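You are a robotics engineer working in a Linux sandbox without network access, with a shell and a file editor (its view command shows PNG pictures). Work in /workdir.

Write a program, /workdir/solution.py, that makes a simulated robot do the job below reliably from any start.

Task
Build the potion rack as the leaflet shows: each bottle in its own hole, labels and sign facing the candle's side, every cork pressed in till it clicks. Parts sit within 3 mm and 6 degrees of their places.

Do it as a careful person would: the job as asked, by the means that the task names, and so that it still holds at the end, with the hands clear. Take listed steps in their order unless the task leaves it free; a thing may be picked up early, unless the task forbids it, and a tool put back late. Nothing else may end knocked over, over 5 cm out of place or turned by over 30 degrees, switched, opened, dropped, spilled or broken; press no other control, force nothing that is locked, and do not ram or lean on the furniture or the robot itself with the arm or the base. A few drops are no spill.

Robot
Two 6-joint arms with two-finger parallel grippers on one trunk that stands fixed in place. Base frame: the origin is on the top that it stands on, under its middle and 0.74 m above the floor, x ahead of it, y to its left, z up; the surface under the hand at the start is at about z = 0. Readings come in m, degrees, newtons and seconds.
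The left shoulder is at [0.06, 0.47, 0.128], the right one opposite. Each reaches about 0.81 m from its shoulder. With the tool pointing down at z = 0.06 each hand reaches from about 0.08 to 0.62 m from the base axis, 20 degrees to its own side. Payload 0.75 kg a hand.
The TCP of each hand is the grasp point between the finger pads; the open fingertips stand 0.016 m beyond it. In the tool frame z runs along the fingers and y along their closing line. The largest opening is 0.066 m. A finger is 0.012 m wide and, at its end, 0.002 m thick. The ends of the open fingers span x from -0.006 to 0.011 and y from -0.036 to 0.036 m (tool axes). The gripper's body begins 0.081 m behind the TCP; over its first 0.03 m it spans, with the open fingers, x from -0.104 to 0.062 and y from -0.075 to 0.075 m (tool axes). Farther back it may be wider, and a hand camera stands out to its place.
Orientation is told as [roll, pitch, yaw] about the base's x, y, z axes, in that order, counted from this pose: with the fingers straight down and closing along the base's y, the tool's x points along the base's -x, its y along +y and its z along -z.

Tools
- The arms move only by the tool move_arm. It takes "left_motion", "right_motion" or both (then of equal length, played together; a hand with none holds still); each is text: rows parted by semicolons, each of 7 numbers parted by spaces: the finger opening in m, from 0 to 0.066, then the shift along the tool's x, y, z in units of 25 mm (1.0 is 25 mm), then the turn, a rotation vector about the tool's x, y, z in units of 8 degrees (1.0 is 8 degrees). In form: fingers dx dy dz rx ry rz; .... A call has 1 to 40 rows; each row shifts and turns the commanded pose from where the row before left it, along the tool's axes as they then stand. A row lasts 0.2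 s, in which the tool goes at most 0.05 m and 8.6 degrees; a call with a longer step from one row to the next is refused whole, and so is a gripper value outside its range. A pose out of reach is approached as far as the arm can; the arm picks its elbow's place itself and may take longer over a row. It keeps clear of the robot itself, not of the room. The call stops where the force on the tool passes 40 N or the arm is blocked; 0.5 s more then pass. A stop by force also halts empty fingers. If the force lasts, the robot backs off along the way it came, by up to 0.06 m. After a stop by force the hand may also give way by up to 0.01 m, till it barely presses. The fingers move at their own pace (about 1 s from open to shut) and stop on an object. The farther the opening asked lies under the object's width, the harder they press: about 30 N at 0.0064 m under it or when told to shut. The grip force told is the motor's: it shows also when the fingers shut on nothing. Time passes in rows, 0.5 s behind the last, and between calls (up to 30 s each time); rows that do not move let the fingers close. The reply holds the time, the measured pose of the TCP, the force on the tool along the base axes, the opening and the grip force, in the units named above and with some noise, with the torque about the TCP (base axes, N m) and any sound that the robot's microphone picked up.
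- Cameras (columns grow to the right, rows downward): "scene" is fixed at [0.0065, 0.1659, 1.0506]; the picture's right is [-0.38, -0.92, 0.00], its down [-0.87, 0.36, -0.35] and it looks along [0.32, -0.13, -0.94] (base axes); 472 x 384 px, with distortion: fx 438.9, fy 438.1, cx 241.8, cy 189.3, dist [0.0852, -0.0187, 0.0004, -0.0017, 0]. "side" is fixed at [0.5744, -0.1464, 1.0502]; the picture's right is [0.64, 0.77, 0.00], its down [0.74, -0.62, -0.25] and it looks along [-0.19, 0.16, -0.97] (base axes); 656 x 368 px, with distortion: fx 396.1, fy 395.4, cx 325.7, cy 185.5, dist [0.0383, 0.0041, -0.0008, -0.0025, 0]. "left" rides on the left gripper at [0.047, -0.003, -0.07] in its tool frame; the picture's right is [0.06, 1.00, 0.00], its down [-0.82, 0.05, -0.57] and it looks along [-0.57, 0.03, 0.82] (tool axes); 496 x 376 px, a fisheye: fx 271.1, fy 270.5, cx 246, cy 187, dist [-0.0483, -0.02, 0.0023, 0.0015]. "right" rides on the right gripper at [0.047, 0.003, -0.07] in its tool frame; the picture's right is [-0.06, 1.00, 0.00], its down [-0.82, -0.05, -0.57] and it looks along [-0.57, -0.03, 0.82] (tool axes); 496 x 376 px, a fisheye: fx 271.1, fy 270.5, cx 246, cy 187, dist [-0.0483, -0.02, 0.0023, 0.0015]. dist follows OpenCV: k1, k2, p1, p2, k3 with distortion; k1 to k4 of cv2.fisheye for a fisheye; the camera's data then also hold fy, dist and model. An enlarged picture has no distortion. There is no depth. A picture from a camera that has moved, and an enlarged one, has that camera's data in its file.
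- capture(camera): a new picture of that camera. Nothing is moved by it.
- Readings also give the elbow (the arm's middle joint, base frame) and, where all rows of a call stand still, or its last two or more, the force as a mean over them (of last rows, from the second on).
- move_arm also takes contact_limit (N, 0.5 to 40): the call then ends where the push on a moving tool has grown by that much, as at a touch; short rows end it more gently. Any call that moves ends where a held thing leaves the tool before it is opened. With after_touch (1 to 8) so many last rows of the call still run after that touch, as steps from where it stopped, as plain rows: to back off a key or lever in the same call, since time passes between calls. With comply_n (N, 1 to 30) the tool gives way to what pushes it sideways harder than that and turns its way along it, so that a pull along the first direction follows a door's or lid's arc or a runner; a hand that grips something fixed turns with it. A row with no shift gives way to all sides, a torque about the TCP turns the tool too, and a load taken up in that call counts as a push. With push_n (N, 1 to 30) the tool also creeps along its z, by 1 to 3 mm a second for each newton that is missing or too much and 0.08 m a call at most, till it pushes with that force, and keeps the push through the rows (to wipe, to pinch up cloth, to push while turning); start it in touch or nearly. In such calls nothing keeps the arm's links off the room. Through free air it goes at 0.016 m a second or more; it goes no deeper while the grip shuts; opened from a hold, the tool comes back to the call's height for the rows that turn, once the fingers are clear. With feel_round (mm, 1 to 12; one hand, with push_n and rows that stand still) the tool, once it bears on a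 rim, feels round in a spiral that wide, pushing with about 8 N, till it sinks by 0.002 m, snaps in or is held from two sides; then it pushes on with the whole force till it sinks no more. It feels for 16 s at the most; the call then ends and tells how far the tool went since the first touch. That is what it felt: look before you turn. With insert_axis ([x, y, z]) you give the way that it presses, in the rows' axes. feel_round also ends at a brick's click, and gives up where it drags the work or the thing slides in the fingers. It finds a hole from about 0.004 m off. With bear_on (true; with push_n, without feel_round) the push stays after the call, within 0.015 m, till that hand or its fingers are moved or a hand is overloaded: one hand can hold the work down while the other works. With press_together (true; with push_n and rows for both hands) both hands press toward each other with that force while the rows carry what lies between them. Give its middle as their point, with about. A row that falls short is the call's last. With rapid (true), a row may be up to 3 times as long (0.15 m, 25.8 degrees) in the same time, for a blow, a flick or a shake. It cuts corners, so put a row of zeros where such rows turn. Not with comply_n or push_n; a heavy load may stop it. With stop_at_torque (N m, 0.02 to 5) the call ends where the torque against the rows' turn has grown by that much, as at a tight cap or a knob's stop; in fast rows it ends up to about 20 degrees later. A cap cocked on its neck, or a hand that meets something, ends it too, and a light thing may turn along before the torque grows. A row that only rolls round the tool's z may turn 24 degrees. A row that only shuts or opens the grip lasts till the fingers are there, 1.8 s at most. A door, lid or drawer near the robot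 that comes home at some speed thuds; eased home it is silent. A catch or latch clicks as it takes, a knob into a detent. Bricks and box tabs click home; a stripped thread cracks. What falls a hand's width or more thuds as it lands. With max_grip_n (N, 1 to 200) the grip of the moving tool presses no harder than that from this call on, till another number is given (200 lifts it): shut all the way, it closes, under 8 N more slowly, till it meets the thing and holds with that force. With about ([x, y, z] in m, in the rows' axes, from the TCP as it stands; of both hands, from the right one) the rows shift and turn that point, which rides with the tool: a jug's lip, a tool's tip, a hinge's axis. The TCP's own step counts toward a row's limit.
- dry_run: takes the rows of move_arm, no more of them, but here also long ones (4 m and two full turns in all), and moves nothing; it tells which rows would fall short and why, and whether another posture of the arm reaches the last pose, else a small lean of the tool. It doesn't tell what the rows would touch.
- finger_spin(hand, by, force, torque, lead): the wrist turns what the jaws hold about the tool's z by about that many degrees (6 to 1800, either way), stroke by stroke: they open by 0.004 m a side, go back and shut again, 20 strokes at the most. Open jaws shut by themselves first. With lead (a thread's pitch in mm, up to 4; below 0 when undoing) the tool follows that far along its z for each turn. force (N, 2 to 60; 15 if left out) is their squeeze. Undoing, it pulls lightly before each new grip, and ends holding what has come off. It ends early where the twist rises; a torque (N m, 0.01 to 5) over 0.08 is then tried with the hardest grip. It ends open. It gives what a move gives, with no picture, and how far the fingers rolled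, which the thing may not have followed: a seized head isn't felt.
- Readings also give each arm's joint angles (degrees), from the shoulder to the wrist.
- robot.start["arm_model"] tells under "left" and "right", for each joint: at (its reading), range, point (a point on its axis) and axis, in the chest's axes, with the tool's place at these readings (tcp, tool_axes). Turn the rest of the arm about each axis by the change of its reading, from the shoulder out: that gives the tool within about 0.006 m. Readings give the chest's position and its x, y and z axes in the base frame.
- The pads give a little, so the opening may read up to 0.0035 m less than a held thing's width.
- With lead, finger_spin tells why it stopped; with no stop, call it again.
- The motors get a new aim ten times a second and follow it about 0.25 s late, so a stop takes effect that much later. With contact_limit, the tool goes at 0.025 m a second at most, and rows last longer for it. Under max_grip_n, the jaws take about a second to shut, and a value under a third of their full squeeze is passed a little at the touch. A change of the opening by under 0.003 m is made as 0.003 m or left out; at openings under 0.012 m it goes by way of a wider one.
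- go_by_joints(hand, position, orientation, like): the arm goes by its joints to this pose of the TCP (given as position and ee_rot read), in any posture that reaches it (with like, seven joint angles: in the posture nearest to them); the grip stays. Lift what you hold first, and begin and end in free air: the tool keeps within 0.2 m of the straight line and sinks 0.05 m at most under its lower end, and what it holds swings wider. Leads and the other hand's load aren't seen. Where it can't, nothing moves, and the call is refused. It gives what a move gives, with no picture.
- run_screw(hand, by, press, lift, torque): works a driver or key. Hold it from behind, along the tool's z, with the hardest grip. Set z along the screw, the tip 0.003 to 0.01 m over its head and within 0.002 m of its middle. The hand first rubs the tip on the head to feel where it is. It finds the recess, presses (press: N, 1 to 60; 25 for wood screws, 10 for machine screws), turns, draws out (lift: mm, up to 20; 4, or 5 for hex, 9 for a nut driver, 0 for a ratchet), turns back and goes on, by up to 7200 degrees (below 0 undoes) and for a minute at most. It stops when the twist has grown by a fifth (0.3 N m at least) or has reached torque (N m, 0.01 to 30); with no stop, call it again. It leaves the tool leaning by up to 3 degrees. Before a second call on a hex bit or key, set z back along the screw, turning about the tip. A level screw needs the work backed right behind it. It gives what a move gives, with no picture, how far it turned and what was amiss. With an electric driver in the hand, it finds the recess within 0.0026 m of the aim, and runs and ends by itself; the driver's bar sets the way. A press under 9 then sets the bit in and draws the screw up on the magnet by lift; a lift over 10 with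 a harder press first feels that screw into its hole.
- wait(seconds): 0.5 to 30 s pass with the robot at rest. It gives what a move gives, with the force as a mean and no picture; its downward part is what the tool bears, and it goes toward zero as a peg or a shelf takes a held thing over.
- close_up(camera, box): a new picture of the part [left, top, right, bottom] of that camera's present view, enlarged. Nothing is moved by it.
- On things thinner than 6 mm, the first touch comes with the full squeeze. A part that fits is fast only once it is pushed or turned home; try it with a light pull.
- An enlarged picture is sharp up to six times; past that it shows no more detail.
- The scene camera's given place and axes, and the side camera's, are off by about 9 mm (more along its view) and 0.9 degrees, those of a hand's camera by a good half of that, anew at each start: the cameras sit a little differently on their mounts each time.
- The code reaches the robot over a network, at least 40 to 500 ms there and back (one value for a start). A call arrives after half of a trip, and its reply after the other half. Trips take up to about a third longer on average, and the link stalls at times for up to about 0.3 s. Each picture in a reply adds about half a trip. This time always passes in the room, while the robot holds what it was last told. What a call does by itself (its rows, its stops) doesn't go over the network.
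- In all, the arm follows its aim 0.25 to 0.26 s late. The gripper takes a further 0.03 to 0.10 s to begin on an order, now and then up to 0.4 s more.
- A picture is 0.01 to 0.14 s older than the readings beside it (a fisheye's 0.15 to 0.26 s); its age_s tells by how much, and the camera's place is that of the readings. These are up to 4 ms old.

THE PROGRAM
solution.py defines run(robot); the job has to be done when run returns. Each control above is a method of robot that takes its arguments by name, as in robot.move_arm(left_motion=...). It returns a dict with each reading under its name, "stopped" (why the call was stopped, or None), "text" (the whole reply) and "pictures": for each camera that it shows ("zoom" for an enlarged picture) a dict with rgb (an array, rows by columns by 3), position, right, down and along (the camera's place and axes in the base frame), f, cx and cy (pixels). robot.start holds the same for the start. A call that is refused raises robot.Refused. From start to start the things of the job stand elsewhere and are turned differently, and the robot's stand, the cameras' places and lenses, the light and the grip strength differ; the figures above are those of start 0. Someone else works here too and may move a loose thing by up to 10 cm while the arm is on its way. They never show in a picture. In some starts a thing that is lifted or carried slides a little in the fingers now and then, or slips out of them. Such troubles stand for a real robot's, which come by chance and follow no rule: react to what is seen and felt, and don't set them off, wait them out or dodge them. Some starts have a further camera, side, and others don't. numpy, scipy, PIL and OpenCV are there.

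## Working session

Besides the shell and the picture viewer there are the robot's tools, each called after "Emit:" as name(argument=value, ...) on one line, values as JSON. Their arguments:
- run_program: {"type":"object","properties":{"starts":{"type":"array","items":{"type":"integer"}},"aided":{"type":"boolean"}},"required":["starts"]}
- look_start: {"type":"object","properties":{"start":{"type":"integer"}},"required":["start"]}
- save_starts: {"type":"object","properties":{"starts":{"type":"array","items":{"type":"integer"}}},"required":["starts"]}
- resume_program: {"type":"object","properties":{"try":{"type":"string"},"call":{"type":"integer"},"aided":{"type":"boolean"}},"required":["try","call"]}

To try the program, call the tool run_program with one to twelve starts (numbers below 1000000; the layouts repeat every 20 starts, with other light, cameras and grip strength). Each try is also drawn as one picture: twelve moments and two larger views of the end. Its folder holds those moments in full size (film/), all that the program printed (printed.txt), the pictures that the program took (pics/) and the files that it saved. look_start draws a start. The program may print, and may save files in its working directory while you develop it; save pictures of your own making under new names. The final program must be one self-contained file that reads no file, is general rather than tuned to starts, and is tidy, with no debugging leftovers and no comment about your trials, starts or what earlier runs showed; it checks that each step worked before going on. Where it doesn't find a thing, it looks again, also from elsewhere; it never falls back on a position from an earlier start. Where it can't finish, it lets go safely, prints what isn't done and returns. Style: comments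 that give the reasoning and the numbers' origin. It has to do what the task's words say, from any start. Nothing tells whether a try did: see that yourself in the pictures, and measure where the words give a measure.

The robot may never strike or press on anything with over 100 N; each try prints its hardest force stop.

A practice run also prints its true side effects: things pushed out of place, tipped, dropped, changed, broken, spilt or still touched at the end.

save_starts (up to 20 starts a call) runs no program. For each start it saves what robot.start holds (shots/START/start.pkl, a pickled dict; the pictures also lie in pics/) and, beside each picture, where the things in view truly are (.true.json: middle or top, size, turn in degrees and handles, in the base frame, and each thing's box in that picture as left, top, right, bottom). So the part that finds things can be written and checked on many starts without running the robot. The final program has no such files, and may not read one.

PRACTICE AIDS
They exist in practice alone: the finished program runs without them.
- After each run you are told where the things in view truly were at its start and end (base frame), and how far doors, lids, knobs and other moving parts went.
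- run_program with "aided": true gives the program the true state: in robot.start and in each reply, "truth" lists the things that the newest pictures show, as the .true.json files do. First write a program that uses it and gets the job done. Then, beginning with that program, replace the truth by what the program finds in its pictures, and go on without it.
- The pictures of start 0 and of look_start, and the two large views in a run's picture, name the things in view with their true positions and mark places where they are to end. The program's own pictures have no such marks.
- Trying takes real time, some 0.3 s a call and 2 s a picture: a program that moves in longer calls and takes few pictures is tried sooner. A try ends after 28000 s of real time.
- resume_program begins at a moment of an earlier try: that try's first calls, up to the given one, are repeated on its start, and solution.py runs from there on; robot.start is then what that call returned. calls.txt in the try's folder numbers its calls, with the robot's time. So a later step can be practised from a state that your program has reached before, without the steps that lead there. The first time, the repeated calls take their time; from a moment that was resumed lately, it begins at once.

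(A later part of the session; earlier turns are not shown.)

```bash
cd /workdir && cat src/60_room.py src/62_kinds.py src/70_bench.py
```

```text
# ------------------------------------------------------------------ keeping clear of things

def skin(sections, step):
    """Points, about step mm apart, on the walls between four-cornered sections."""
    points = []
    for low, high in zip(sections, sections[1:]):
        for t in np.linspace(0, 1, 2 + int(np.abs(high - low).max() / step)):
            ring = low + t * (high - low)
            for a, b in zip(ring, np.roll(ring, -1, 0)):
                points += list(np.linspace(a, b, 1 + int(np.linalg.norm(b - a) / step), endpoint=False))
    return np.array(points) * MM


def box_skin(corners, step):
    low, high = corners[:4], corners[4:]
    return skin([0 * low + low.mean(0), low, high, 0 * high + high.mean(0)], step)


# The gripper's body in the tool frame: rail, camera with its stalk, the larger camera housing, motor and wrist.
BODY = [block(30, 75, -102, -81), block(16, 10, -97, -72, 46), block(22, 30, -132, -86, -84),
        block(38, 30, -225, -102)]
BODY_POINTS = np.concatenate([box_skin(corners, 16) for corners in BODY])
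BODY_ROOM = 7 * MM      # the body is farther from what the camera measures than the fingers are, and less well known
HAND_SHAPE = Shape().solid(np.concatenate(BODY + [block(8, 36, 15, 16)])).done()


@functools.lru_cache(maxsize=None)
def hand_points(opening):
    """Points on the hand, and how much more room than the fingertips each of them needs."""
    fingers = np.concatenate([skin(sections[k], step) for sections in finger_sections(opening)
                              for k, step in ((slice(0, 3), 9), (slice(2, 4), 4))])
    return np.r_[fingers, BODY_POINTS], np.r_[ramp(fingers[:, 2], 0, -0.06) * 3 * MM, [BODY_ROOM] * len(BODY_POINTS)]


def stands_shape():
    """The robot's post and the feet of its arms."""
    s = Shape().lathe(52, 0, 52, 20).lathe(45, 0, 45, 900)
    for y in (-470, 470):
        s.solid(np.r_[np.c_[circle(115, 60, y), [0] * 32], np.c_[circle(80, 60, y), [170] * 32]][::4])
    return s.done()


STANDS = stands_shape(), np.eye(4)


def furniture(plinth):
    """What stands fixed round the plinth, as (shape, pose)."""
    leaflet = Shape().solid([(x, y, z) for y in (-212, 212) for x, z in ((183, -21), (318, 246), (380, -21))])
    holders = Shape()
    for y in (-290, 290):
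        holders.solid(block(21, 11, -13, -3, 125, y))
    for y in (-64, 64):
        holders.solid(block(10, 17, -13, -3, 135, y))
    for x, y in itertools.product((-30, 30), (-121, 121)):
        holders.solid(block(17, 4, -13, -5, x, y))
    for y in (-46, 46):
        holders.solid(block(30, 4, -13, -5, -98, y))
    walls = Shape().solid(block(500, 50, -21, 900, 0, -655)).solid(block(50, 700, -21, 900, 450, 0))
    cloths = Shape().solid(block(70, 70, -21, 30, 0, 515)).solid(block(50, 60, -21, 20, 35, -510))
    fixed = leaflet.done(), holders.done(), walls.done(), cloths.done(), PLINTH
    return [(shape, plinth) for shape in fixed] + [STANDS, (BOARD, plinth @ BOARD_AT)]


class Obstacles:
    def __init__(self, things):
        self.things = [(shape, inv(T), *self.bounds(apply(T, shape.points))) for shape, T in things]

    @staticmethod
    def bounds(points, margin=0.03):
        return points.min(0) - margin, points.max(0) + margin

    def clearance(self, points, room=0.0):
        """The least distance from the points to the table or a thing, told up to about 2 cm."""
        room = np.broadcast_to(room, len(points))
        least, (low, high) = min(0.02, (points[:, 2] - room).min()), self.bounds(points, 0)
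        for shape, back, start, end in self.things:
            if np.all(high > start) and np.all(low < end):
                near = np.all((points > start) & (points < end), axis=1)
                if near.any():
                    least = min(least, (shape.distance(apply(back, points[near])) - room[near]).min())
        return least

    def hand(self, T, opening):
        points, room = hand_points(round(opening, 3))
        return self.clearance(apply(T, points), room)


def lifted(arm, T, height):
    """T brought up to a height, and moved sideways as far as the arm's limits demand."""
    steps = np.array(list(itertools.product(np.arange(-15, 16) * 0.01, repeat=2)))
    options = np.tile(raised(T, max(0, height - T[2, 3])), (len(steps), 1, 1))
    options[:, :2, 3] += steps
    return options[np.argmin(arm.strain(options) + 30 * np.linalg.norm(steps, axis=1))] if height else T


def route(arm, goal, obstacles):
    """Legs of a free way to the goal: up, across by the joints (which also unwinds the wrist), and down."""
    def clearance(poses):
        least = min(obstacles.hand(T, arm.opening) for T in poses)
        if arm.held is not None:
            least = min(least, *(obstacles.clearance(apply(T @ arm.hold, arm.held.kind.skin)) for T in poses))
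        return least

    def by_joints(A, B):
        a, b = arm.backward(A), arm.backward(B)
        count = 1 + int(max(np.abs(b - a)[:3].max() / 3, np.abs(b - a).max() / 6))
        return [arm.forward(a + (b - a) * (i + 1) / count) for i in range(count)]

    start, best = arm.T, (-math.inf, None)
    tight = min(clearance([start]), clearance([goal]), 4 * MM) - 1 * MM
    for detour, height in itertools.product((False, True), (0, 0.12, 0.16, 0.2, 0.24, 0.28, 0.32)):
        A, B = lifted(arm, start, height), lifted(arm, goal, height)
        stops = [A, lifted(arm, arm.home, height), B] if detour else [A, B]
        legs = [line(start, A, 0.02, 7), *(by_joints(*pair) for pair in zip(stops, stops[1:])), line(B, goal, 0.02, 7)]
        allowed = np.isfinite(arm.strain(np.array(sum(legs, [])), 0.25))
        if not allowed[allowed.argmax():].all():        # it may begin outside the limits, but not leave them
            continue
        # On the move the arm trails and sags by up to 15 mm.
        spare = min(clearance(sum(legs[1:-1], [A])) - 0.017, clearance(legs[0] + legs[-1]) - tight)
        best = max(best, (spare, legs), key=lambda option: option[0])
        if spare >= 0:
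            break
    if best[0] < -0.012:
        raise Failure("no free way for the " + arm.side + " hand")
    return best[1]

# ------------------------------------------------------------------ parts and ways to hold them

PINCH = np.array([2.5, 0, 11]) * MM     # the middle of the patch that grips, 5 mm behind the fingertips
Grasp = collections.namedtuple("Grasp", "T width cost")        # T is the tool's pose in the part's frame
# What gives a part away in a picture: colours, the point where they centre, their spread (mm), their least share.
Mark = collections.namedtuple("Mark", "tones point size share")
LEANS = np.array([0, 10, -10, 20, -20, 30, -30, 38, -38, 45, -45, 52, -52, 60, -60])
LEVEL = np.array([75, -75, 90, -90, 105, -105])         # for a part that lies
OVER = np.array([120, -120, 135, -135, 145, -145])      # for one that stands on its head


def grasps(point, yaws, width, leans, cost=0.0, back=0.0):
    """Grasps at a point (mm), closing along the part's y turned by each yaw, and leaning about that line. The
    fingers stay back by so many mm from their usual depth."""
    turns = [rot("zy", yaw, lean) @ DOWN for yaw in yaws for lean in leans]
    return [Grasp(pose(R, np.multiply(point, MM) - R @ (PINCH + back * MM * EZ)), width * MM, cost) for R in turns]


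class Kind:
    """entry is how far above its place (mm) a part first meets what takes it, and rests are the ways in which it
    can be at rest, each at several yaws. The shape is the same after each of so many turns about its z."""

    def __init__(self, name, shape, entry, ways, rests, mark, turns):
        self.name, self.shape, self.entry, self.rests, self.mark = name, shape, entry * MM, rests, mark
        self.grasps = [g for g in ways if shape.distance(apply(g.T, BODY_POINTS)).min() > 8 * MM]
        self.turns = np.array([pose(rot("z", 360 * i / turns)) for i in range(turns)])
        self.round, self.flat = turns > 4, np.ptp(shape.points, axis=0)[:2].min() < 0.01
        points = np.r_[shape.edges[:, :3], (shape.edges[:, :3] + shape.edges[:, 3:6]) / 2]
        self.skin = points[np.unique((points / 0.005).round(), axis=0, return_index=True)[1]]


def any_yaw(R, span=360, step=15):
    return [rot("z", yaw) @ R for yaw in range(0, span, step)]


SIDES, FACES = (0, 180), (90, 270)
UPRIGHT, LYING = np.eye(3), rot("y", 90)
QUARTERS = [pose(R) for R in any_yaw(UPRIGHT, step=90)]
FLAT = [any_yaw(rot("x", 90), step=10), any_yaw(rot("x", -90), step=10)]
END_KIND = Kind("end", END, 9, grasps((0, 0, 65), SIDES, 6, LEANS) + grasps((0, 0, 90), SIDES, 6, LEANS, 1.0), [],
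                Mark(["black"], EZ * 0.04, 14, 0.5), 2)
SHELF_KIND = Kind("shelf", SHELF, 96, grasps((0, 0, 1), SIDES, 15, LEANS[:7]), [any_yaw(UPRIGHT, 180, 6)],
                  Mark(["orange"], SHELF.middle, 50, 0.5), 2)
SIGN_KIND = Kind("sign", SIGN, 22, grasps((0, 0, 24), FACES, 4, LEANS), [], Mark(["purple"], SIGN.middle, 40, 0.4), 2)
BOTTLE_KIND = Kind("bottle", BOTTLE, 22, grasps((0, 0, 42), SIDES + FACES, 30, np.r_[LEANS, LEVEL]),
                   [any_yaw(UPRIGHT, 90), any_yaw(LYING)], Mark(COLOURS, EZ * 0.04, 12, 0.05), 4)
CORK_KIND = Kind("cork", CORK, 8, grasps((0, 0, 15), [0], 19, LEANS) + grasps((0, 0, 13), [0], 19, LEVEL)
                 + grasps((0, 0, 9), [0], 19, OVER, back=0.5), [[UPRIGHT], [rot("y", 180)], any_yaw(LYING, step=30)],
                 Mark(["tan"], CORK.middle, 7, 0.5), 24)
CANDLE_KIND = Kind("candle", CANDLE, 8, grasps((0, 0, 32), [0], 16, np.r_[LEANS, LEVEL], back=1.5),
                   [[UPRIGHT], any_yaw(LYING)], Mark(["flame"], EZ * 0.051, 4, 0.02), 24)


class Part:
    """place is its pose in the finished rack, from the middle of the plinth's top; hosts are the parts that take
    it there, if other than the plinth."""

    def __init__(self, name, kind, place, hosts=(), T=None, colour=None):
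        self.name, self.kind, self.shape, self.T, self.colour = name, kind, kind.shape, T, colour
        self.votes, self.last_seen = None, None     # for the label being on each face; where it was before it got lost
        self.place, self.hosts, self.placed = shift(*np.multiply(place, MM)), hosts, False

    @property
    def middle(self):
        return apply(self.T, self.shape.middle)

    def label_known(self):
        return self.votes is None or np.sum(self.votes > 0) == 1 or np.sum(self.votes < 0) == 3

    def lose(self):
        self.last_seen, self.T, self.placed = self.middle, None, False


def kit(plinth):
    """The parts in the leaflet's order. The bottles run from left to right as in COLOURS, 46 mm apart."""
    ends = [Part(name + " end", END_KIND, (12, 97 * side, -9), T=plinth @ END_AT[side])
            for name, side in (("right", -1), ("left", 1))]
    shelf = Part("shelf", SHELF_KIND, (12, 0, 18), ends, plinth @ SHELF_AT)
    bottles = [Part(c + " bottle", BOTTLE_KIND, (12, 69 - 46 * i, 0), [shelf], colour=c)
               for i, c in enumerate(COLOURS)]
    corks = [Part(f"cork of the {b.name}", CORK_KIND, b.place[:3, 3] / MM + (0, 0, 58), [b]) for b in bottles]
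    sign = Part("sign", SIGN_KIND, (12, 0, 92), ends, plinth @ SIGN_AT)
    return [*ends, shelf, *bottles, *corks, sign, Part("candle", CANDLE_KIND, (-29, -62, -8))]

# ------------------------------------------------------------------ the bench: what stands where

class Bench:
    def __init__(self, robot):
        self.arms = [Arm(robot, "right"), Arm(robot, "left")]
        self.plinth, self.parts, self.fixed = None, [], [STANDS]

    def lay_out(self, plinth):
        """plinth is where the kit is laid out, and rack where the plinth stands now: it isn't fixed."""
        self.plinth, self.rack, self.parts, self.fixed = plinth, plinth, kit(plinth), furniture(plinth)

    def place_of(self, part):
        return self.rack @ part.place

    def other(self, arm):
        return self.arms[1 - self.arms.index(arm)]

    def holder(self, part):
        return next((arm for arm in self.arms if arm.held is part), None)

    def ground(self, point):
        """The height of the plinth, the board or the table under a point."""
        for shape, T in ((PLINTH, self.rack), (BOARD, self.plinth @ BOARD_AT)):
            if np.all(np.abs(apply(inv(T), point)[:2]) < shape.points.max(0)[:2]):
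                return T[2, 3]
        return 0.0

    def off_rim(self, point):
        """The outward direction if a point is within 35 mm of the board's rim, else None."""
        T = self.plinth @ BOARD_AT
        local = apply(inv(T), point)[:2]
        beyond = np.abs(local) - BOARD.points.max(0)[:2]
        axis = beyond.argmax()
        return T[:3, axis] * np.sign(local[axis]) if abs(beyond[axis]) < 0.035 else None

    def things(self, *but):
        return [(p.shape, p.T) for p in self.parts if p.T is not None and p not in but and not self.holder(p)]

    def loads(self, *but):
        return [(arm.held.shape, arm.T @ arm.hold) for arm in self.arms if arm.held and arm.held not in but]

    def obstacles(self, arm, *but):
        """What is in a hand's way; with no arm given, all but the hands and their loads."""
        others = [(HAND_SHAPE, self.other(arm).T)] + self.loads(arm.held) if arm else []
        return Obstacles(self.fixed + others + self.things(*but))

    def screens(self, views, *but):
        """All that may hide something in these views."""
        hands = {view.side: fingers_in(view) for view in views}
        hands.update({arm.side: (fingers_shape(arm.opening), arm.T) for arm in self.arms if arm.side not in hands})
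        return list(hands.values()) + self.loads(*but) + self.fixed[:2] + self.things(*but)

    def vantage(self, point, distance, slants, worth=lambda sight: 0, *but):
        """The best place from which an empty hand's camera has a free sight of a point, between its open fingers
        and slanting by so many degrees from the vertical, as (arm, tool pose, direction of sight); or None."""
        free = [arm for arm in self.arms if not arm.held]
        options, obstacles = [], self.obstacles(free[0] if len(free) == 1 else None)
        for arm, yaw, slant, off in itertools.product(free, range(0, 360, 20), slants, (30, 10)):
            T = arm.eye_on(point, rot("zy", yaw, off - slant) @ DOWN, distance, off)
            sight, strain = unit(point - (T @ arm.mount())[:3, 3]), arm.strain(T)
            way = distance_between(T, arm.T) + degrees_between(T, arm.T) / 300
            cost = strain + 2 * np.linalg.norm(T[:2, 3] - arm.shoulder[:2]) + 1.5 * way - worth(sight)
            if strain < 3 and cost < math.inf:
                options.append((cost, arm, T, sight))
        for _, arm, T, sight in sorted(options, key=lambda option: option[0]):
            eye = collections.namedtuple("Eye", "T")(T @ arm.mount())
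            if not unseen(eye, point[None], self.fixed[:1] + self.things(*but), 0.015)[0]:
                if min(obstacles.hand(T, 0.066), obstacles.hand(raised(T, -0.03), 0.066)) > 0.012:
                    return arm, T, sight
        return None

    def stand_at(self, vantage):
        arm, T, sight = vantage
        arm.grip = 0.066
        self.travel(arm, T)
        return arm, sight

    def missing(self):
        return [part for part in self.parts if part.T is None]

    def is_vacant(self, point):
        return Obstacles(self.things()).clearance(point[None]) > 0

    def travel(self, arm, goal):
        """Take one arm to a pose, with the other one out of the way unless it holds something."""
        other = self.other(arm)
        if not other.held and distance_between(other.T, other.home) > 0.05:
            self.go(other, other.home)
        self.go(arm, goal)

    def go(self, arm, goal):
        arm.witnessing = None
        must(arm.follow(route(arm, goal, self.obstacles(arm))))
```

```bash
cd /workdir && cat src/71_start.py src/72_plan.py
```

```text
# ------------------------------------------------------------------ finding the kit and calibrating on it

KIT = (Shape().add(PLINTH).add(SHELF, SHELF_AT).add(BOARD, BOARD_AT).add(SIGN, SIGN_AT).add(END, END_AT[1])
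       .add(END, END_AT[-1]).done())
# Looks at the kit for the left arm (the right one mirrors them), spread over the postures that the job needs: the
# point looked at (from the plinth, m), the tool's yaw, pitch and roll (degrees), and the distance (m).
CALIBRATION_LOOKS = (
    (-0.035, 0.06, 0, -20, -10, 0.26), (-0.035, 0.06, 0, 0, -30, 0.28), (-0.035, 0.06, -60, -40, 0, 0.3),
    (-0.035, 0.06, -90, -20, 0, 0.28), (-0.035, 0.06, 80, 5, 0, 0.28), (-0.04, 0.0, 0, 10, 0, 0.2),
    (-0.04, 0.0, -150, -10, 10, 0.2), (0.09, 0.22, 20, -10, 0, 0.26), (0.09, 0.22, -130, -25, 0, 0.26),
    (-0.07, 0.17, -60, -25, 0, 0.25), (-0.06, 0.1, 130, -10, -15, 0.24))


def kit_in(view):
    """The plinth's pose as told by the orange shelf that lies before it, or None."""
    mask = cv2.morphologyEx(np.uint8(view.tone("orange") > 0.4), cv2.MORPH_CLOSE, np.ones((5, 5)))
    best = 0.06, None
    for contour in cv2.findContours(mask, cv2.RETR_EXTERNAL, cv2.CHAIN_APPROX_SIMPLE)[0]:
        (x, y), sides, angle = cv2.minAreaRect(np.float32(view.at_height(contour[:, 0], 0.02)[:, :2]))
        misfit = np.abs(np.sort(sides) - (0.054, 0.216)).sum()
        if misfit < best[0] and view.inside(contour, 2).all():
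            yaw = (angle + 90 * (sides[0] > sides[1]) + 90) % 180 - 90
            best = misfit, pose(rot("z", yaw), (x, y, PLINTH_TOP + SHELF_AT[2, 3])) @ inv(SHELF_AT)
    return best[1]


def look_pose(arm, plinth, x, y, yaw, pitch, roll, distance):
    R = plinth[:3, :3] @ rot("zyx", arm.sign * yaw, pitch, arm.sign * roll) @ DOWN
    return lifted(arm, arm.eye_on(apply(plinth, (x, arm.sign * y, 0)), R, distance, 8), 0.16)


def balance(arm, plinth):
    """Set the camera's white balance by the board's wood, and give a wide view with that balance."""
    view = arm.look()
    grid = list(itertools.product(np.linspace(-0.13, 0.1, 24), np.linspace(-0.28, 0.28, 40), [BOARD_AT[2, 3]]))
    pixels = view.project(apply(plinth, grid))
    colours = sample(view.picture["rgb"], pixels[view.inside(pixels)])
    arm.white = np.median(colours[colours[:, 0] >= np.percentile(colours[:, 0] - colours[:, 2], 30) + colours[:, 2]],
                          axis=0) / BOARD_RGB
    return arm.look()


def find_kit(bench, arm):
    """A wide view with the kit in it, and the plinth's pose there. The search begins in the middle of the stretch
    that both hands reach."""
    near = shift(0.31, -0.02, PLINTH_TOP) if bench.plinth is None else bench.plinth
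    for x, y in ((0, 0), (0, -0.07), (0, 0.09), (0.07, 0), (-0.07, 0)):
        bench.travel(arm, look_pose(arm, shift(x, y) @ near, -0.05, 0.02, 0, -10, -12, 0.29))
        view = balance(arm, shift(x, y) @ near)
        for red in (1, 1.06, 0.94):
            seen = kit_in(View(view.picture, view.T, arm.white * (red, 1, 1)))
            if seen is not None and distance_between(seen, near) < 0.25:
                view = balance(arm, seen)
                fit = locate(KIT, seen, spread(3, 15), [view], [fingers_in(view)])
                if fit.support > 0.6 and fit.count > 120:
                    return view, fit.T
    raise Failure("the kit is not to be seen")


def calibrate(bench):
    """The readings are off by millimetres and degrees, so each arm first learns its errors from its own camera."""
    calibration = None
    for arm in bench.arms:
        view, seen = find_kit(bench, arm)
        yaw = math.degrees(math.atan2(seen[1, 0], seen[0, 0]))
        calibration = calibration or Calibration(bench.arms, pose(rot("z", yaw), (*seen[:2, 3], PLINTH_TOP)))
        bench.lay_out(calibration.plinth(calibration.x))
        good = [calibration.sight(arm, view, KIT, view.q, [fingers_in(view)], seen)]
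        openings = [0.066, 0.03]
        for look in CALIBRATION_LOOKS:
            bench.lay_out(calibration.plinth(calibration.x))
            T = look_pose(arm, bench.plinth, *look)
            if math.isinf(arm.strain(T)) or bench.obstacles(None).hand(raised(T, -0.06), 0.066) < 0:
                print('   skip', look)
                continue
            bench.travel(arm, T)
            if openings:
                arm.fingers(openings[0])
                view = arm.look(arm.T[:3, 3], 0.045)
                view.T = view.mount
                if calibration.sight(arm, view, fingers_shape(arm.opening), None, least=0.9):
                    openings.pop(0)
                arm.fingers(0.066)
            view = arm.look()
            start = None if sum(good) > 3 else kit_in(view)
            good.append(calibration.sight(arm, view, KIT, view.q, [fingers_in(view), bench.fixed[0]], start))
        if sum(good) < 5 or 0.066 in openings:
            raise Failure(f"the {arm.side} camera gives too few clear views of the kit")
    bench.lay_out(calibration.plinth(calibration.x))
    return calibration

# ------------------------------------------------------------------ choosing hand and grasp

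Hold = collections.namedtuple("Hold", "cost T opening")     # T is the part's pose, with the turn chosen if there are several
Move = collections.namedtuple("Move", "arm grasp start end final")
HOVER = 0.028           # how high above the mouth of its place a part is brought, with room for the arm's sag
MOVE_COST = 3.0         # as against the costs of a strained arm, a leaning tool or a tight fit, which reach about 3 each
GRAZE = 3 * MM          # as a last resort the hand may come that much too close, since it gives way by more
HAND_CORNERS = np.concatenate(BODY + [sections[-1] for sections in finger_sections(0.02)]) * MM


def standoff(part, grasp):
    """How far back along the tool's z the fingertips are clear of the part, with 2 cm to spare."""
    points = apply(inv(grasp.T), part.kind.skin)
    return 0.036 - points[np.abs(points[:, 0]) < 0.035, 2].min()


class Stand:
    """A part at one pose, or at several that look alike, and what it costs to hold it there in each of some ways
    (arm, grasp). The part leaves or comes upright by rise, and the hand along its own z. The costs begin as lower
    bounds, and take in the obstacles when hold is asked."""

    def __init__(self, part, poses, ways, obstacles, rise=0.03, lean_cost=6):
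        self.part, self.poses, self.ways, self.obstacles, self.rise = part, poses, ways, obstacles, rise
        self.rough, self.holds = [], {}
        floor = apply(poses[0], part.shape.points)[:, 2].min()
        for arm, own in itertools.groupby(ways, lambda way: way[0]):
            tools = poses @ np.array([grasp.T for _, grasp in own])[:, None]
            reach = np.maximum(arm.strain(shift(z=rise) @ tools), arm.strain(tools @ shift(z=-0.05)))
            # The fingers must close level on the part, or they would roll it.
            cost = arm.strain(tools) + 0.8 * reach + lean_cost * (1 + tools[..., 2, 2]) + 6 * np.abs(tools[..., 2, 1])
            lowest = (tools[..., 2, :3] @ HAND_CORNERS.T).min(-1) + tools[..., 2, 3]
            self.rough += list(np.where(lowest > min(floor, BOARD_TOP) - GRAZE, cost, math.inf))
        self.costs = np.min(self.rough, 1)

    def hold(self, way):
        if way not in self.holds:
            grasp, best = self.ways[way][1], Hold(math.inf, None, None)
            for k, play in itertools.product(np.argsort(self.rough[way]), (16 * MM, 9 * MM)):
                cost, opening = self.rough[way][k] + 0.5 * (play < 0.01), min(grasp.width + play, 0.066)
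                if cost < best.cost:
                    cost += self.crowding(self.poses[k] @ grasp.T, grasp, opening)
                    best = Hold(cost, self.poses[k], opening) if cost < best.cost else best
            self.holds[way], self.costs[way] = best, best.cost
        return self.holds[way]

    def crowding(self, tool, grasp, opening):
        back, least = standoff(self.part, grasp), math.inf
        for T in (tool, tool @ shift(z=-back / 2), tool @ shift(z=-back), raised(tool, self.rise)):
            least = min(least, self.obstacles.hand(T, opening))
            if least < -GRAZE:
                return math.inf
        return 3 * ramp(least, 5 * MM, 0) ** 2 + 15 * ramp(least, 0, -GRAZE)


def stages(bench, part, ways, obstacles):
    """Stands on free spots of the board, where a part can be set down to be taken anew."""
    spots = apply(bench.plinth @ BOARD_AT, [(x, y, 0) for x in np.arange(-0.12, 0.1, 0.015) for y in np.arange(-0.27, 0.28, 0.015)])
    things = [(PLINTH, bench.rack), bench.fixed[1]] + bench.things(part)
    room = np.min([shape.distance(apply(inv(T), spots)) for shape, T in things], 0) - part.shape.radius
    stands = []
    for x, y in ((-0.1, 0), (-0.07, 0.15), (-0.07, -0.15), (0, 0.23), (0, -0.23), (-0.1, 0.26), (-0.1, -0.26)):
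        worth = np.minimum(room, 0.04) - 0.25 * np.linalg.norm(spots - apply(bench.plinth, (x, y, 0)), axis=1)
        for R in sum(part.kind.rests, []) if room[worth.argmax()] > 0.003 else []:
            foot = np.r_[(R @ part.shape.middle)[:2], (part.shape.points @ R[2]).min()]
            stands.append(Stand(part, pose(R, spots[worth.argmax()] - foot) @ part.kind.turns, ways, obstacles))
    return stands


def cheapest_chain(start, goal, between, may_finish):
    """The cheapest moves from start to goal, three at most, as (cost, [(stand, way, stand), ...])."""
    stands, extra = [start] + between, MOVE_COST + np.array([grasp.cost for _, grasp in start.ways])
    barred = np.array([0 if may_finish(stand) else math.inf for stand in stands])
    while True:
        costs, to_go, layers = np.array([stand.costs for stand in stands]), None, []
        for _ in range(3):
            arrive = goal.costs[None] if to_go is None else costs[1:] + to_go[1:, None]
            leave = costs + extra + arrive.min(0, initial=math.inf) + (barred[:, None] if to_go is None else 0)
            to_go = leave.min(1)
            layers.append((to_go[0], leave, arrive))
        count = int(np.argmin([layer[0] for layer in layers]))
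        if math.isinf(layers[count][0]):
            return math.inf, []
        at, chain = 0, []
        for i in range(count, -1, -1):
            way = layers[i][1][at].argmin()
            after = layers[i][2][:, way].argmin() + 1
            chain.append((stands[at], way, stands[after] if i else goal))
            at = after
        unsure = [(stand, way) for a, way, b in chain for stand in (a, b) if way not in stand.holds]
        if not unsure:
            return layers[count][0], chain
        unsure[0][0].hold(unsure[0][1])


def next_move(bench, part, direct=True):
    """The first move of the cheapest way to bring a part to its place, from where it is or as it is held."""
    kind, obstacles, holder = part.kind, bench.obstacles(None, part), bench.holder(part)
    ways = [(arm, grasp) for arm in bench.arms for grasp in kind.grasps]
    ways += [(holder, Grasp(inv(holder.hold), holder.grasp.width, 0))] if holder else []
    faced = kind in (BOTTLE_KIND, SIGN_KIND)
    start = Stand(part, part.T @ kind.turns[:None if kind.round else 1], ways, obstacles)
    goal = Stand(part, bench.place_of(part) @ kind.turns[:1 if faced else None], ways, obstacles, kind.entry + HOVER, 15)
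    if holder:
        start.costs[:], start.costs[-1] = math.inf, 0
        start.holds[len(ways) - 1] = Hold(0, part.T, holder.opening)

    def may_finish(stand):
        """A stand's turns ignore where a part's face is, which only an upright part can make up for."""
        return direct and part.label_known() if stand is start else not faced or tilt_of(stand.poses[0]) < 1

    cost, chain = cheapest_chain(start, goal, [], may_finish)
    if cost > 2 * MOVE_COST:
        cost, chain = cheapest_chain(start, goal, stages(bench, part, ways, obstacles), may_finish)
    if not chain:
        raise Failure("no hand can bring the " + part.name + " to its place")
    print('plan', part.name, round(cost, 2), [(ways[w][0].side, Rotation.from_matrix(ways[w][1].T[:3,:3]@DOWN).as_euler('ZXY',degrees=True).round()[::2].tolist(), round(float(a.hold(w).cost), 1), round(float(b.hold(w).cost), 1), (b.hold(w).T[:3, 3] * 1000).round().tolist(), round(tilt_of(b.hold(w).T))) for a, w, b in chain])
    _, way, end = chain[0]
    return Move(*ways[way], start.hold(way), end.hold(way), end is goal)
```

```bash
cd /workdir && cat src/73_search.py
```

```text
# ------------------------------------------------------------------ finding the loose parts

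def covered(view, things):
    """Which pixels show one of these things."""
    mask = np.zeros(view.size[::-1], np.uint8)
    for points in (apply(T, corners) for shape, T in things for corners in shape.corners):
        a, b = (points[k] for k in np.triu_indices(len(points), 1))
        to_a, to_b = view.depth(a) - 0.02, view.depth(b) - 0.02         # cut off what is behind the camera
        cut = to_a * to_b < 0
        points = np.r_[points[view.depth(points) > 0.02], a[cut] + (b - a)[cut] * (to_a[cut] / (to_a - to_b)[cut])[:, None]]
        if len(points) > 2:
            cv2.fillConvexPoly(mask, cv2.convexHull(np.int32(view.project(points).clip(-3e4, 3e4))), 1)
    return mask


def corners_in(view, free, per_mm):
    """How densely edges of several directions meet. The wood's grain and the board's rim run one way only."""
    colour = cv2.GaussianBlur(view.colour, (0, 0), 1.2)
    gx, gy = (cv2.Sobel(colour, cv2.CV_32F, *order) / 8 / (colour[..., :1] + 25) for order in ((1, 0), (0, 1)))
    strength = np.sqrt(np.sum(gx * gx + gy * gy, 2)) + 1e-6
    weight = ramp(strength, 0.01, 0.025) / strength ** 2 * free
    xx, xy, yy = (cv2.GaussianBlur(np.sum(a * b, 2) * weight, (0, 0), 8 * per_mm) for a, b in ((gx, gx), (gx, gy), (gy, gy)))
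    return (xx + yy) / 2 - np.hypot((xx - yy) / 2, xy)


def cues(view, kind, known):
    """Pixels, off the known things, where a part of this kind may have its mark; the clearest first."""
    wide = view.f * MM / view.depth(view.at_height(view.size / 2, 0.02))
    view, per_mm = view.reduced(min(1, 2 / wide)), min(wide, 2)
    free = cv2.distanceTransform(1 - covered(view, known), cv2.DIST_L2, 3) > 4 * per_mm
    if kind is CORK_KIND:       # it has much the colour of the wood
        maps = [corners_in(view, free, per_mm)]
    else:
        maps = [cv2.GaussianBlur(view.tone(tone) * free, (0, 0), kind.mark.size * per_mm) for tone in kind.mark.tones]
    strength = np.max(maps, 0)
    peaks = (strength == cv2.dilate(strength, np.ones((int(25 * per_mm),) * 2))) & (strength > 0.05)
    rows, columns = np.nonzero(peaks)
    return np.c_[columns, rows][np.argsort(-strength[peaks])][:12] * wide / per_mm


def resting(bench, kind, R, view, pixel):
    """The pose, turned as R, at which a part rests on what is under it and has its mark at that pixel."""
    height = -((kind.shape.points - kind.mark.point) @ R[2]).min()
    height += bench.ground(view.at_height(pixel, height + BOARD_TOP) + R @ (kind.shape.middle - kind.mark.point))
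    return pose(R, view.at_height(pixel, height) - R @ kind.mark.point)


def merit(fit, kind):
    """The length of silhouette (mm) that was found, less about half of all that was looked for, so that a small
    outline doesn't win by fitting a detail of a large one; and less for the part's colour left just outside it."""
    if not fit.outlines:
        return -math.inf
    view, stray = fit.outlines[0].view, 0
    if kind is not CORK_KIND:
        per_mm = view.f * MM / view.depth(fit.T[:3, 3])
        outside = cv2.distanceTransform(1 - covered(view, [(kind.shape, fit.T)]), cv2.DIST_L2, 3) / per_mm
        tone = max((view.tone(tone) for tone in kind.mark.tones), key=lambda tone: tone[outside == 0].sum())
        stray = min(tone[(outside > 1.5) & (outside < 12)].sum() / per_mm ** 2 / 3, 30)
    return (fit.score - 0.45) * fit.outlines[0].length / MM - stray


def recognise(bench, view, pixel, kind, screens):
    """The best fit of a kind of part, standing or lying in any way, with its mark near a pixel. It is sought in a
    reduced picture, where edges are caught from farther off."""
    point, fits = view.at_height(pixel, 0.03), []
    rim, scale = bench.off_rim(point), 55 * view.depth(point) / (view.f * kind.shape.radius)
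    small = view.reduced(min(scale, 1))
    sideways = [0.8 * kind.mark.size] * 2
    cov = spread([1.5, 1.5, 5], sideways + [1]) if rim is None else spread([4, 4, 5], sideways + [2.5])
    for rest, lean in itertools.product(kind.rests, [0] if rim is None else [0, 14, 22]):
        if not lean or rest[0][2, 2] > 0.9:     # standing with one side on the board, it leans outward
            tilt = turn(np.cross(EZ, rim) * math.radians(lean)) if lean else UPRIGHT
            starts = [resting(bench, kind, tilt @ R, view, pixel) for R in rest]
            fits.append(locate(kind.shape, starts[0], cov, [small], screens, starts, 5))
            if abs(rest[0][2, 2]) < 0.1:        # a lying thing looks much the same end for end
                middle = fits[-1].T @ shift(z=0.41 * kind.shape.points[:, 2].max())
                flipped = pose(rot("z", 180) @ middle[:3, :3], middle[:3, 3]) @ inv(middle) @ fits[-1].T
                fits.append(Fit(kind.shape, flipped, cov, [small], screens))
    fits = [Fit(kind.shape, resting(bench, kind, fit.T[:3, :3], view, view.project(apply(fit.T, kind.mark.point))),
                cov, [view], screens, fit.T, 3) for fit in fits]
    return max(fits, key=lambda fit: merit(fit, kind))


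def tone_of(view, kind, T, screens):
    """Which of its kind's colours a part has, or None. Glare and mirrored wood count for no colour."""
    mask = covered(view, [(kind.shape, T)]) > covered(view, screens)
    shares = [view.tone(tone)[mask].sum() / max(mask.sum(), 1) for tone in kind.mark.tones] + [0]
    print('   tone', kind.name, np.round(shares, 2))
    second, best = np.argsort(shares)[-2:]
    return kind.mark.tones[best] if shares[best] > kind.mark.share + 2.5 * shares[second] else None


def lettering(view, T, screens):
    """For each quarter turn of a bottle's pose, 1 if that puts the label on its -x face, -1 if that face is plain
    and 0 if it can't be seen. A label's letters lie 34 to 42 mm up; plain faces measure under 0.03, labels over 0.1."""
    y, z = np.meshgrid(np.linspace(-10, 10, 61), np.linspace(34, 42, 17))
    light, votes = np.log(view.colour[..., 0] + 10), []
    for quarter in QUARTERS:
        points = apply(T @ quarter, np.dstack([0 * y - 15, y, z]) * MM)
        pixels, facing = view.project(points), unit(points[8, 30] - view.T[:3, 3]) @ (T @ quarter)[:3, 0]
        if facing < 0.2 or not view.inside(pixels).all() or unseen(view, points[::4, ::6].reshape(-1, 3), screens).any():
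            votes.append(0)
        else:
            face = sample(light, pixels)
            strokes = np.percentile(np.abs(face[:, 2:] - face[:, :-2]), 75)
            print('   strokes', round(facing, 2), round(strokes, 3))
            votes.append(int(strokes > 0.08) - int(strokes < 0.045))
    return np.array(votes)


def shown(fit):
    """The share of a fitted shape's silhouette that its view shows."""
    whole = fit.outlines and Outline(fit.outlines[0].view.widened(), fit.shape, fit.T).length
    return whole and fit.outlines[0].length / whole


def inspect(bench, kind, T):
    """Take a closer look, from up to three sides, at what seemed a part at T, and enter it if it is a missing one."""
    middle, sights = apply(T, kind.shape.middle), []
    for _ in range(3):
        vantage = bench.vantage(middle, 0.2 + 2 * kind.shape.radius, (20, 32), lambda sight: -crowded(sight, sights))
        if vantage is None:
            return
        arm, sight = bench.stand_at(vantage)
        view = arm.look([middle], kind.shape.radius + 0.02)
        screens, pixel = bench.screens([view]), view.project(apply(T, kind.mark.point))
        seeds = [pixel] + sorted(cues(view, kind, screens), key=lambda cue: np.linalg.norm(cue - pixel))[:1]
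        fit = max((recognise(bench, view, seed, kind, screens) for seed in seeds), key=lambda fit: merit(fit, kind))
        tone = tone_of(view, kind, fit.T, screens)
        snap(fit, 'inspect ' + kind.name, view)
        print('   inspect', kind.name, tone, round(fit.score, 2), round(shown(fit), 2), (apply(fit.T, kind.shape.middle) * 1000).round(1), round(tilt_of(fit.T)))
        if fit.score > 0.63 and merit(fit, kind) > 12 and shown(fit) > 0.75 and tone:
            for part in bench.missing():
                if part.kind is kind and part.colour in (None, tone):
                    part.T, part.votes = fit.T, lettering(view, fit.T, screens) if part.colour else None
                    break
            return
        if fit.score < 0.5 and not tone:
            return
        sights.append(sight)
        if fit.score > 0.6:
            T, middle = fit.T, apply(fit.T, kind.shape.middle)


def crowded(sight, sights):
    """A cost for looking again from much the same side."""
    return sum(3 * ramp(sight @ other, 0.7, 1) for other in sights)


def search(bench, near):
    """Look over the table, outward from a point, till no part is missing; then anew from other angles."""
    grid = apply(bench.plinth, list(itertools.product(np.arange(-11, 12) * 0.03, np.arange(-16, 17) * 0.03, [0.005])))
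    grid = grid[[bench.obstacles(None).clearance(point[None]) > 0 for point in grid]]
    for slants in ((15, 25), (32, 40), (4, 20)):
        todo = grid
        while bench.missing() and len(todo):
            apart = np.linalg.norm(todo[:, None] - todo, axis=2)
            pick = np.argmax(ramp(apart, 0.15, 0.05) @ np.exp(-np.linalg.norm(todo - near, axis=1) / 0.2))
            point, seen = todo[pick], apart[pick] < 0.035
            vantage = bench.vantage(point, 0.36, slants)
            if vantage:
                arm, _ = bench.stand_at(vantage)
                view = arm.look([point], 0.17)
                screens = bench.screens([view])
                seen |= view.inside(view.project(todo), 45) & ~unseen(view, todo, screens, 0.012)
                print('tile', arm.side, (point * 1000).round(), seen.sum(), len(todo))
                snap(None, 'tile', view)
                for kind, T in sightings(bench, view, screens):
                    if kind in [part.kind for part in bench.missing()] and bench.is_vacant(apply(T, kind.shape.middle)):
                        inspect(bench, kind, T)
            todo = todo[~seen]


def sightings(bench, view, screens):
    """What looks like a missing part in a wide view, as (kind, pose). Corks come last, since much looks like one."""
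    found = []
    for kind in sorted({part.kind for part in bench.missing()}, key=lambda kind: -kind.shape.radius):
        for pixel in cues(view, kind, screens + bench.fixed[:-1] + [(k.shape, T) for k, T in found]):
            others = screens + [(k.shape, T) for k, T in found]
            if not sample(covered(view, others), [pixel])[0]:
                fit = recognise(bench, view, pixel, kind, others)
                if fit.score > 0.55 and merit(fit, kind) > 10 and tone_of(view, kind, fit.T, screens):
                    found.append((kind, fit.T))
    return found


def read_label(bench, part):
    """Look at a bottle's faces till the label shows or three of them are plain, and turn its pose to suit."""
    sights = []
    while len(sights) < 5 and not part.label_known():
        unknown = np.array([(part.T @ quarter)[:3, 0] for quarter in QUARTERS])[part.votes == 0]
        vantage = bench.vantage(part.middle, 0.25, (25, 35, 45), lambda sight: (
            6 * ramp(unknown @ sight, 0.2, 0.33).sum() or -math.inf) - crowded(sight, sights), part)
        if vantage is None:
            break
        arm, sight = bench.stand_at(vantage)
        sights.append(sight)
        view = refind(bench, arm, part)[0]
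        part.votes = part.votes + lettering(view, part.T, bench.screens([view], part))
    if part.label_known():
        quarter = part.votes.argmax()
        part.T, part.votes = part.T @ QUARTERS[quarter], np.roll(part.votes, -quarter)


def refind(bench, arm, part):
    """Measure anew where a loose part is. If it isn't there any more, it counts as missing."""
    views = pictures_of(arm, apply(part.T, part.shape.points), 0.012)
    fit = locate(part.shape, part.T, spread([1.5, 1.5, 2.5], [3, 3, 1.5]), views, bench.screens(views, part))
    snap(fit, 'pre ' + part.name, views[0])
    print('   pre', part.name, round(fit.support, 2), round(fit.score, 2), fit.count, fmt(gap(fit.T, part.T)))
    if fit.score < 0.5 or fit.count < 30:
        part.lose()
        raise Failure("the " + part.name + " is not where it was")
    part.T = fit.T
    return views
```

```bash
cd /workdir && cat src/75_hands.py src/80_job.py
```

```text
# ------------------------------------------------------------------ measuring what is held and where it goes

def pictures_of(arm, points, margin):
    """One enlarged picture of the points, or one of each end if they spread far along the rack."""
    y = points[:, 1] - points[:, 1].mean()
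    groups = [points[y < -0.04], points[y > 0.04]] if np.ptp(y) > 0.18 else [points]
    return [arm.look(group, margin) for group in groups]


def witnessed(bench, arm, points, margin):
    """The other hand's pictures of the points if it is watching, posed as this arm reckons."""
    other = bench.other(arm)
    views = [] if other.witnessing is None else pictures_of(other, points, margin + 0.006)
    for view in views:
        view.T = other.witnessing @ view.T
    return views


def post_witness(bench, arm, rack):
    """A flat part shows only its edge to the hand that holds it, so the other hand looks at its face. The rack, as
    this arm sees it, ties the two cameras together."""
    other = bench.other(arm)
    if other.witnessing is None:
        vantage = bench.vantage(apply(arm.T @ arm.hold, EZ * 0.015), 0.3, (40, 50, 60), lambda sight: 8 * abs(sight @ arm.T[:3, 1]))
        if vantage is None:
            return
        bench.stand_at(vantage)
    other.witnessing = rack @ inv(find_rack(bench, other))


def squared(hold, grasp):
    """A part's pose in the tool frame, once the flat pads have drawn it to their middle and turned it to face them."""
    G = hold @ grasp.T @ shift(*PINCH)
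    return pose(turn(np.cross(G[:3, 1], EY)) @ G[:3, :3], G[:3, 3] * (1, 0, 1)) @ inv(G) @ hold


def measure_hold(bench, arm, views=None):
    """Find how the part sits in the fingers. Between the pads it can slide and swivel, but hardly turn otherwise."""
    part, points = arm.held, apply(arm.T @ arm.hold, arm.held.shape.points)
    views = witnessed(bench, arm, points, 0.008) + (views or pictures_of(arm, points, 0.008))
    if not arm.grips(arm.grasp.width):
        raise Failure("the " + part.name + " has left the fingers")
    T, pinch = arm.T @ squared(arm.hold, arm.grasp), arm.T @ shift(*PINCH)
    cov, screens = about(spread([0.25, 3, 0.2], [2, 0.3, 2]), pinch, T), bench.screens(views, part)
    fit = Fit(part.shape, T, cov, views, screens, widest=8)
    if fit.support < 0.85:
        slid = [pinch @ pose(rot("y", lean), EZ * z * MM) @ inv(pinch) @ T
                for lean in (0, -12, 12, -25, 25) for z in (0, -4, 4, -8, 8, -13, 13)]
        other = locate(part.shape, T, cov, views, screens, slid, 5)
        fit = other if other.score > fit.score + 0.08 else fit
    snap(fit, 'hold ' + part.name)
    print('   hold', part.name, round(fit.support, 2), round(fit.score, 2), fmt(gap(inv(arm.T) @ fit.T, inv(arm.T) @ T)), arm.opening)
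    arm.hold = inv(arm.T) @ fit.T


def find_rack(bench, arm, views=()):
    """The plinth's pose as this arm sees it now, from all that has been built on it."""
    placed, rack = [p for p in bench.parts if p.placed], Shape().add(PLINTH)
    for p in placed:
        rack.add(p.shape, p.place)
    views = [arm.look(apply(bench.rack, rack.done().points), 0.01), *views]
    screens = bench.screens(views, *placed)
    fit = locate(rack, bench.rack, spread([0.15, 0.15, 0.35], 1.5), views, screens)
    if fit.support < 0.6:
        fit = max(fit, locate(rack, bench.rack, spread([0.15, 0.15, 3], [10, 6, 1.5]), views, screens), key=lambda f: f.score)
    snap(fit, 'rack')
    print('   rack', arm.side, round(fit.support, 2), fmt(gap(fit.T, bench.rack)))
    if fit.support < 0.4:
        raise Failure("the rack is not to be seen")
    return fit.T


def sight_place(bench, arm):
    """Measure the hold, and the held part's place as this arm sees it now: from the rack as a whole, then from the
    parts that take it, which have some play."""
    part = arm.held
    foot = apply(raised(bench.place_of(part), part.kind.entry), part.shape.points[part.shape.points[:, 2] < 0.012])
    views = pictures_of(arm, np.r_[apply(arm.T @ arm.hold, part.shape.points), foot], 0.015)
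    rack, offsets = find_rack(bench, arm, views), []
    if part.kind.flat:
        post_witness(bench, arm, rack)
        views = pictures_of(arm, np.r_[apply(arm.T @ arm.hold, part.shape.points), foot], 0.015)
    measure_hold(bench, arm, views)
    views = views + witnessed(bench, arm, foot, 0.02) * bool(part.hosts)
    for host in part.hosts:
        T, mouth = rack @ host.place, EZ * (part.place[2, 3] + part.kind.entry - host.place[2, 3])
        play = spread([1.0 if host.kind is not SHELF_KIND else 0.2, 0.5, 0.5], [0.8, 0.8, 0.3])
        fit = locate(host.shape, T, play, views, bench.screens(views, host))
        offsets.append((apply(fit.T, mouth) - apply(T, mouth)) * (fit.support > 0.55))
        snap(fit, 'host ' + host.name)
        print('   host', host.name, round(fit.support, 2), (1000 * (apply(fit.T, mouth) - apply(T, mouth))).round(2))
    return shift(*np.mean(offsets or [np.zeros(3)], axis=0)) @ rack @ part.place


def misplacement(bench, arm, part):
    """Measure a part that should be in its place, and tell whether it is off by more than two thirds of the 3 mm
    and 6 degrees allowed. A cork is measured from its bottle, and has to be down on the rim."""
    points = apply(bench.place_of(part), part.shape.points)
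    views = pictures_of(arm, points, 0.015)
    rack = find_rack(bench, arm, views)
    views, T = witnessed(bench, arm, points, 0.01) + views, rack @ part.place
    fit = locate(part.shape, T, spread(1.5, 1.5), views, bench.screens(views, part))
    off = apply(fit.T, part.shape.middle) - apply(T, part.shape.middle)
    snap(fit, 'check ' + part.name)
    print('   CHECK', part.name, round(fit.support, 2), round(fit.score, 2), fmt(gap(fit.T, T))[:3], (off * 1000).round(1))
    part.T = bench.rack @ inv(rack) @ fit.T
    if fit.score < 0.45:
        part.lose()
        return True
    return np.linalg.norm(off) > 2.2 * MM or degrees_between(fit.T, T) > 4


# ------------------------------------------------------------------ picking up and setting down

WRIGGLES = [pose(rot("z", 2)), shift(y=2 * MM), shift(x=2 * MM), pose(rot("x", 2)), pose(rot("z", 4))]


def is_engaged(bench, part):
    """Whether a part's foot is already in what takes it."""
    off = (inv(bench.place_of(part)) @ part.T)[:3, 3]
    return math.hypot(*off[:2]) < 4 * MM and off[2] < part.kind.entry - 2 * MM and tilt_of(part.T) < 20


def pick(bench, move, part):
    arm, grasp = move.arm, move.grasp
    part.T, back = move.start.T, standoff(part, grasp)
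    arm.grip = move.start.opening
    bench.travel(arm, part.T @ grasp.T @ shift(z=-back))
    refind(bench, arm, part)
    if distance_between(part.T, move.start.T) > 6 * MM or degrees_between(part.T, move.start.T) > 8:
        raise Failure("the " + part.name + " has moved")
    T = part.T @ grasp.T
    must(arm.move(T @ shift(z=0.012 - back)))
    stopped = arm.move(T, 0.008)
    e = gap(arm.T, T)
    if not stopped and distance_between(arm.T, T) < 7 * MM:
        arm.steer(PINCH, apply(T, PINCH), 1.2 * MM, 1.2 * MM)
    print('   at grasp', fmt(e), arm.count, fmt(gap(arm.T, T)))
    if distance_between(arm.T, T) < 4 * MM:
        arm.fingers(0)
    if not arm.grips(grasp.width) or arm.grip > 0:
        print('   missed', arm.opening)
        let_go(arm, move.start.opening, back)
        raise Failure("the fingers missed the " + part.name)
    arm.held, arm.grasp, arm.hold = part, grasp, squared(inv(arm.T) @ part.T, grasp)
    if not is_engaged(bench, part):
        must(arm.move(raised(arm.T, 0.035), 0.008))
        measure_hold(bench, arm)
        part.T = arm.T @ arm.hold


def let_go(arm, opening, back):
    arm.fingers(opening)
    if arm.held:
        arm.held.T, arm.held = arm.T @ arm.hold, None
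    must(arm.move(arm.T @ shift(z=-back), 0.008))


def lower(arm, T, depth):
    """Line the held part up over a pose, then lower it by the shoulder alone, which keeps it on a known arc, till
    it is that far below the pose or bears on something. The arm yields about 1 mm a newton, so stopping when it lags
    by 5 mm keeps the touch light. Tells how far down it got."""
    tip = arm.hold[:3, 3]
    q = arm.joints_for(T @ inv(arm.hold)) + (0, 1.2, 0, 0, 0, 0)
    must(arm.drive([arm.q + (q - arm.q) * t for t in (0.25, 0.5, 0.75, 1)]))
    arm.line_up(tip, T[:3, 3], 0.4 * MM, 2.5 * MM)
    print('      lined', arm.count, end='')
    return sink(arm, T, depth)


def sink(arm, T, depth):
    tip, log = arm.hold[:3, 3], []
    lever = np.linalg.norm(arm.joint_steps(tip, T[:3, 3])[1][:, 1])
    while True:
        log.append(fmt(gap(arm.T @ arm.hold, T))[3:].round(1))
        lag, sunk = arm.q[1] + arm.trail[0, 1] - arm.backward(arm.aim)[1], T[2, 3] - apply(arm.T, tip)[2]
        if sunk > depth or lag * lever > 5 * MM:
            print('      sink', *log, arm.force)
            return sunk
        must(arm.push_joints([0, -3 * MM / lever, 0, 0, 0, 0], 2))


def wriggle(arm, step):
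    pivot, aim = shift(*apply(arm.aim, arm.hold[:3, 3])), arm.aim
    aside = pivot @ step @ inv(pivot) @ aim
    print('      wriggle')
    must(arm.play([aside, aside, blend(aim, aside, -1), blend(aim, aside, -1), aim]))


def try_mouth(arm, mouth, depth):
    """Whether the held part goes that deep into the mouth of its place. If it is caught a little way in, it is
    wriggled, since pulling it out would lift what it is caught in."""
    sunk = lower(arm, mouth, depth)
    for step in WRIGGLES:
        if 0.9 * MM < sunk < depth:
            wriggle(arm, step)
            sunk = sink(arm, mouth, depth)
    return sunk > depth


def thread(bench, arm, turned):
    """Get the held part into the mouth of its place; gives the place as this arm sees it."""
    part = arm.held
    foot = part.shape.points[part.shape.points[:, 2] < 0.5 * MM]
    for _ in range(3):
        goal = sight_place(bench, arm) @ turned
        mouth = raised(goal, part.kind.entry)
        for x, y in np.array([(0, 0), (0, -0.6), (0, 0.6)]) * MM:
            if try_mouth(arm, shift(x, y) @ mouth, 4.5 * MM):
                measure_hold(bench, arm)
                print('   in', fmt(gap(arm.T @ arm.hold, mouth)))
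                if apply(arm.T @ arm.hold, foot)[:, 2].max() < mouth[2, 3] - 2.5 * MM:
                    return goal
                break
        must(arm.move(raised(mouth, HOVER) @ inv(arm.hold), 0.006))
    raise Failure("the " + part.name + " does not go in")


def seat(arm, goal):
    """Take a threaded part down to its place, in stretches short enough to keep the push light if it jams."""
    wriggles = list(WRIGGLES)
    for T in line(arm.T, goal @ inv(arm.hold), 0.015, 90):
        must(arm.move(T, 0.005, free=False))
        while arm.T[2, 3] - T[2, 3] > 4 * MM and wriggles:
            wriggle(arm, wriggles.pop(0))
        if arm.T[2, 3] - T[2, 3] > 4 * MM:
            raise Failure("the " + arm.held.name + " jams")
    print('   down', fmt(gap(arm.T @ arm.hold, goal)), arm.force)
    arm.steer(PINCH, apply(goal @ inv(arm.hold), PINCH), 0.8 * MM, 2 * MM)
    print('   down', arm.count, fmt(gap(arm.T @ arm.hold, goal)), arm.force)


def set_in(bench, move):
    arm, part = move.arm, move.arm.held
    turned = inv(bench.place_of(part)) @ move.end.T
    if is_engaged(bench, part):
        goal = sight_place(bench, arm) @ turned
    else:
        bench.travel(arm, raised(move.end.T, part.kind.entry + HOVER) @ inv(arm.hold))
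        goal = thread(bench, arm, turned) if part.kind is not CORK_KIND else cork_experiment(bench, arm, turned)
    seat(arm, goal)
    let_go(arm, move.end.opening, standoff(part, move.grasp))
    if misplacement(bench, arm, part):
        raise Failure("the " + part.name + " does not sit in its place")
    part.T, part.placed = bench.place_of(part), True


def put_down(bench, move):
    arm, part = move.arm, move.arm.held
    bench.travel(arm, raised(move.end.T, HOVER) @ inv(arm.hold))
    measure_hold(bench, arm)
    lower(arm, move.end.T, 4 * MM)
    let_go(arm, move.end.opening, standoff(part, move.grasp))
    part.T = move.end.T
    refind(bench, arm, part)

# ------------------------------------------------------------------ the job

def advance(bench, part, direct):
    """Take a part one move nearer to its place."""
    if not bench.holder(part):
        if part.T is None:
            search(bench, bench.rack[:3, 3] if part.last_seen is None else part.last_seen)
        if part.T is None:
            raise Failure("the " + part.name + " is not to be found")
        if not part.label_known():
            read_label(bench, part)
        pick(bench, next_move(bench, part), part)
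    move = next_move(bench, part, direct)
    (set_in if move.final else put_down)(bench, move)


def recover(bench):
    """Bring the record of what is where in line with what the fingers hold."""
    for arm in bench.arms:
        arm.note(arm.robot.wait(seconds=0.5))
        if arm.held:
            arm.held.T = arm.T @ arm.hold
            if not arm.grips(arm.grasp.width):
                arm.held.lose()
                arm.held = None


def allot_corks(bench):
    """The corks are all alike: each bottle gets the one that lies most on its own side."""
    corks = [part for part in bench.parts if part.kind is CORK_KIND]
    for cork, T in zip(corks, sorted((cork.T for cork in corks), key=lambda T: 1 if T is None else -T[1, 3])):
        cork.T = T


def build(bench):
    for part in bench.parts:
        failures = 0
        for _ in range(12):
            if part.placed:
                break
            try:
                advance(bench, part, failures < 2 or not bench.holder(part) or part.kind.flat)
                failures = 0
            except Failure as failure:
                say('  FAIL', part.name, SPY[0].n, str(failure)[:100])
                recover(bench)
                failures += 1
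        if not part.placed:
            raise Failure("the " + part.name + " could not be set in its place")
        checkpoint(bench, part.name.replace(' ', '_'))


def prepare(bench):
    for arm in bench.arms:
        arm.sync()
        bench.go(arm, arm.home)
    calibrate(bench)
    search(bench, bench.rack[:3, 3])
    allot_corks(bench)
```

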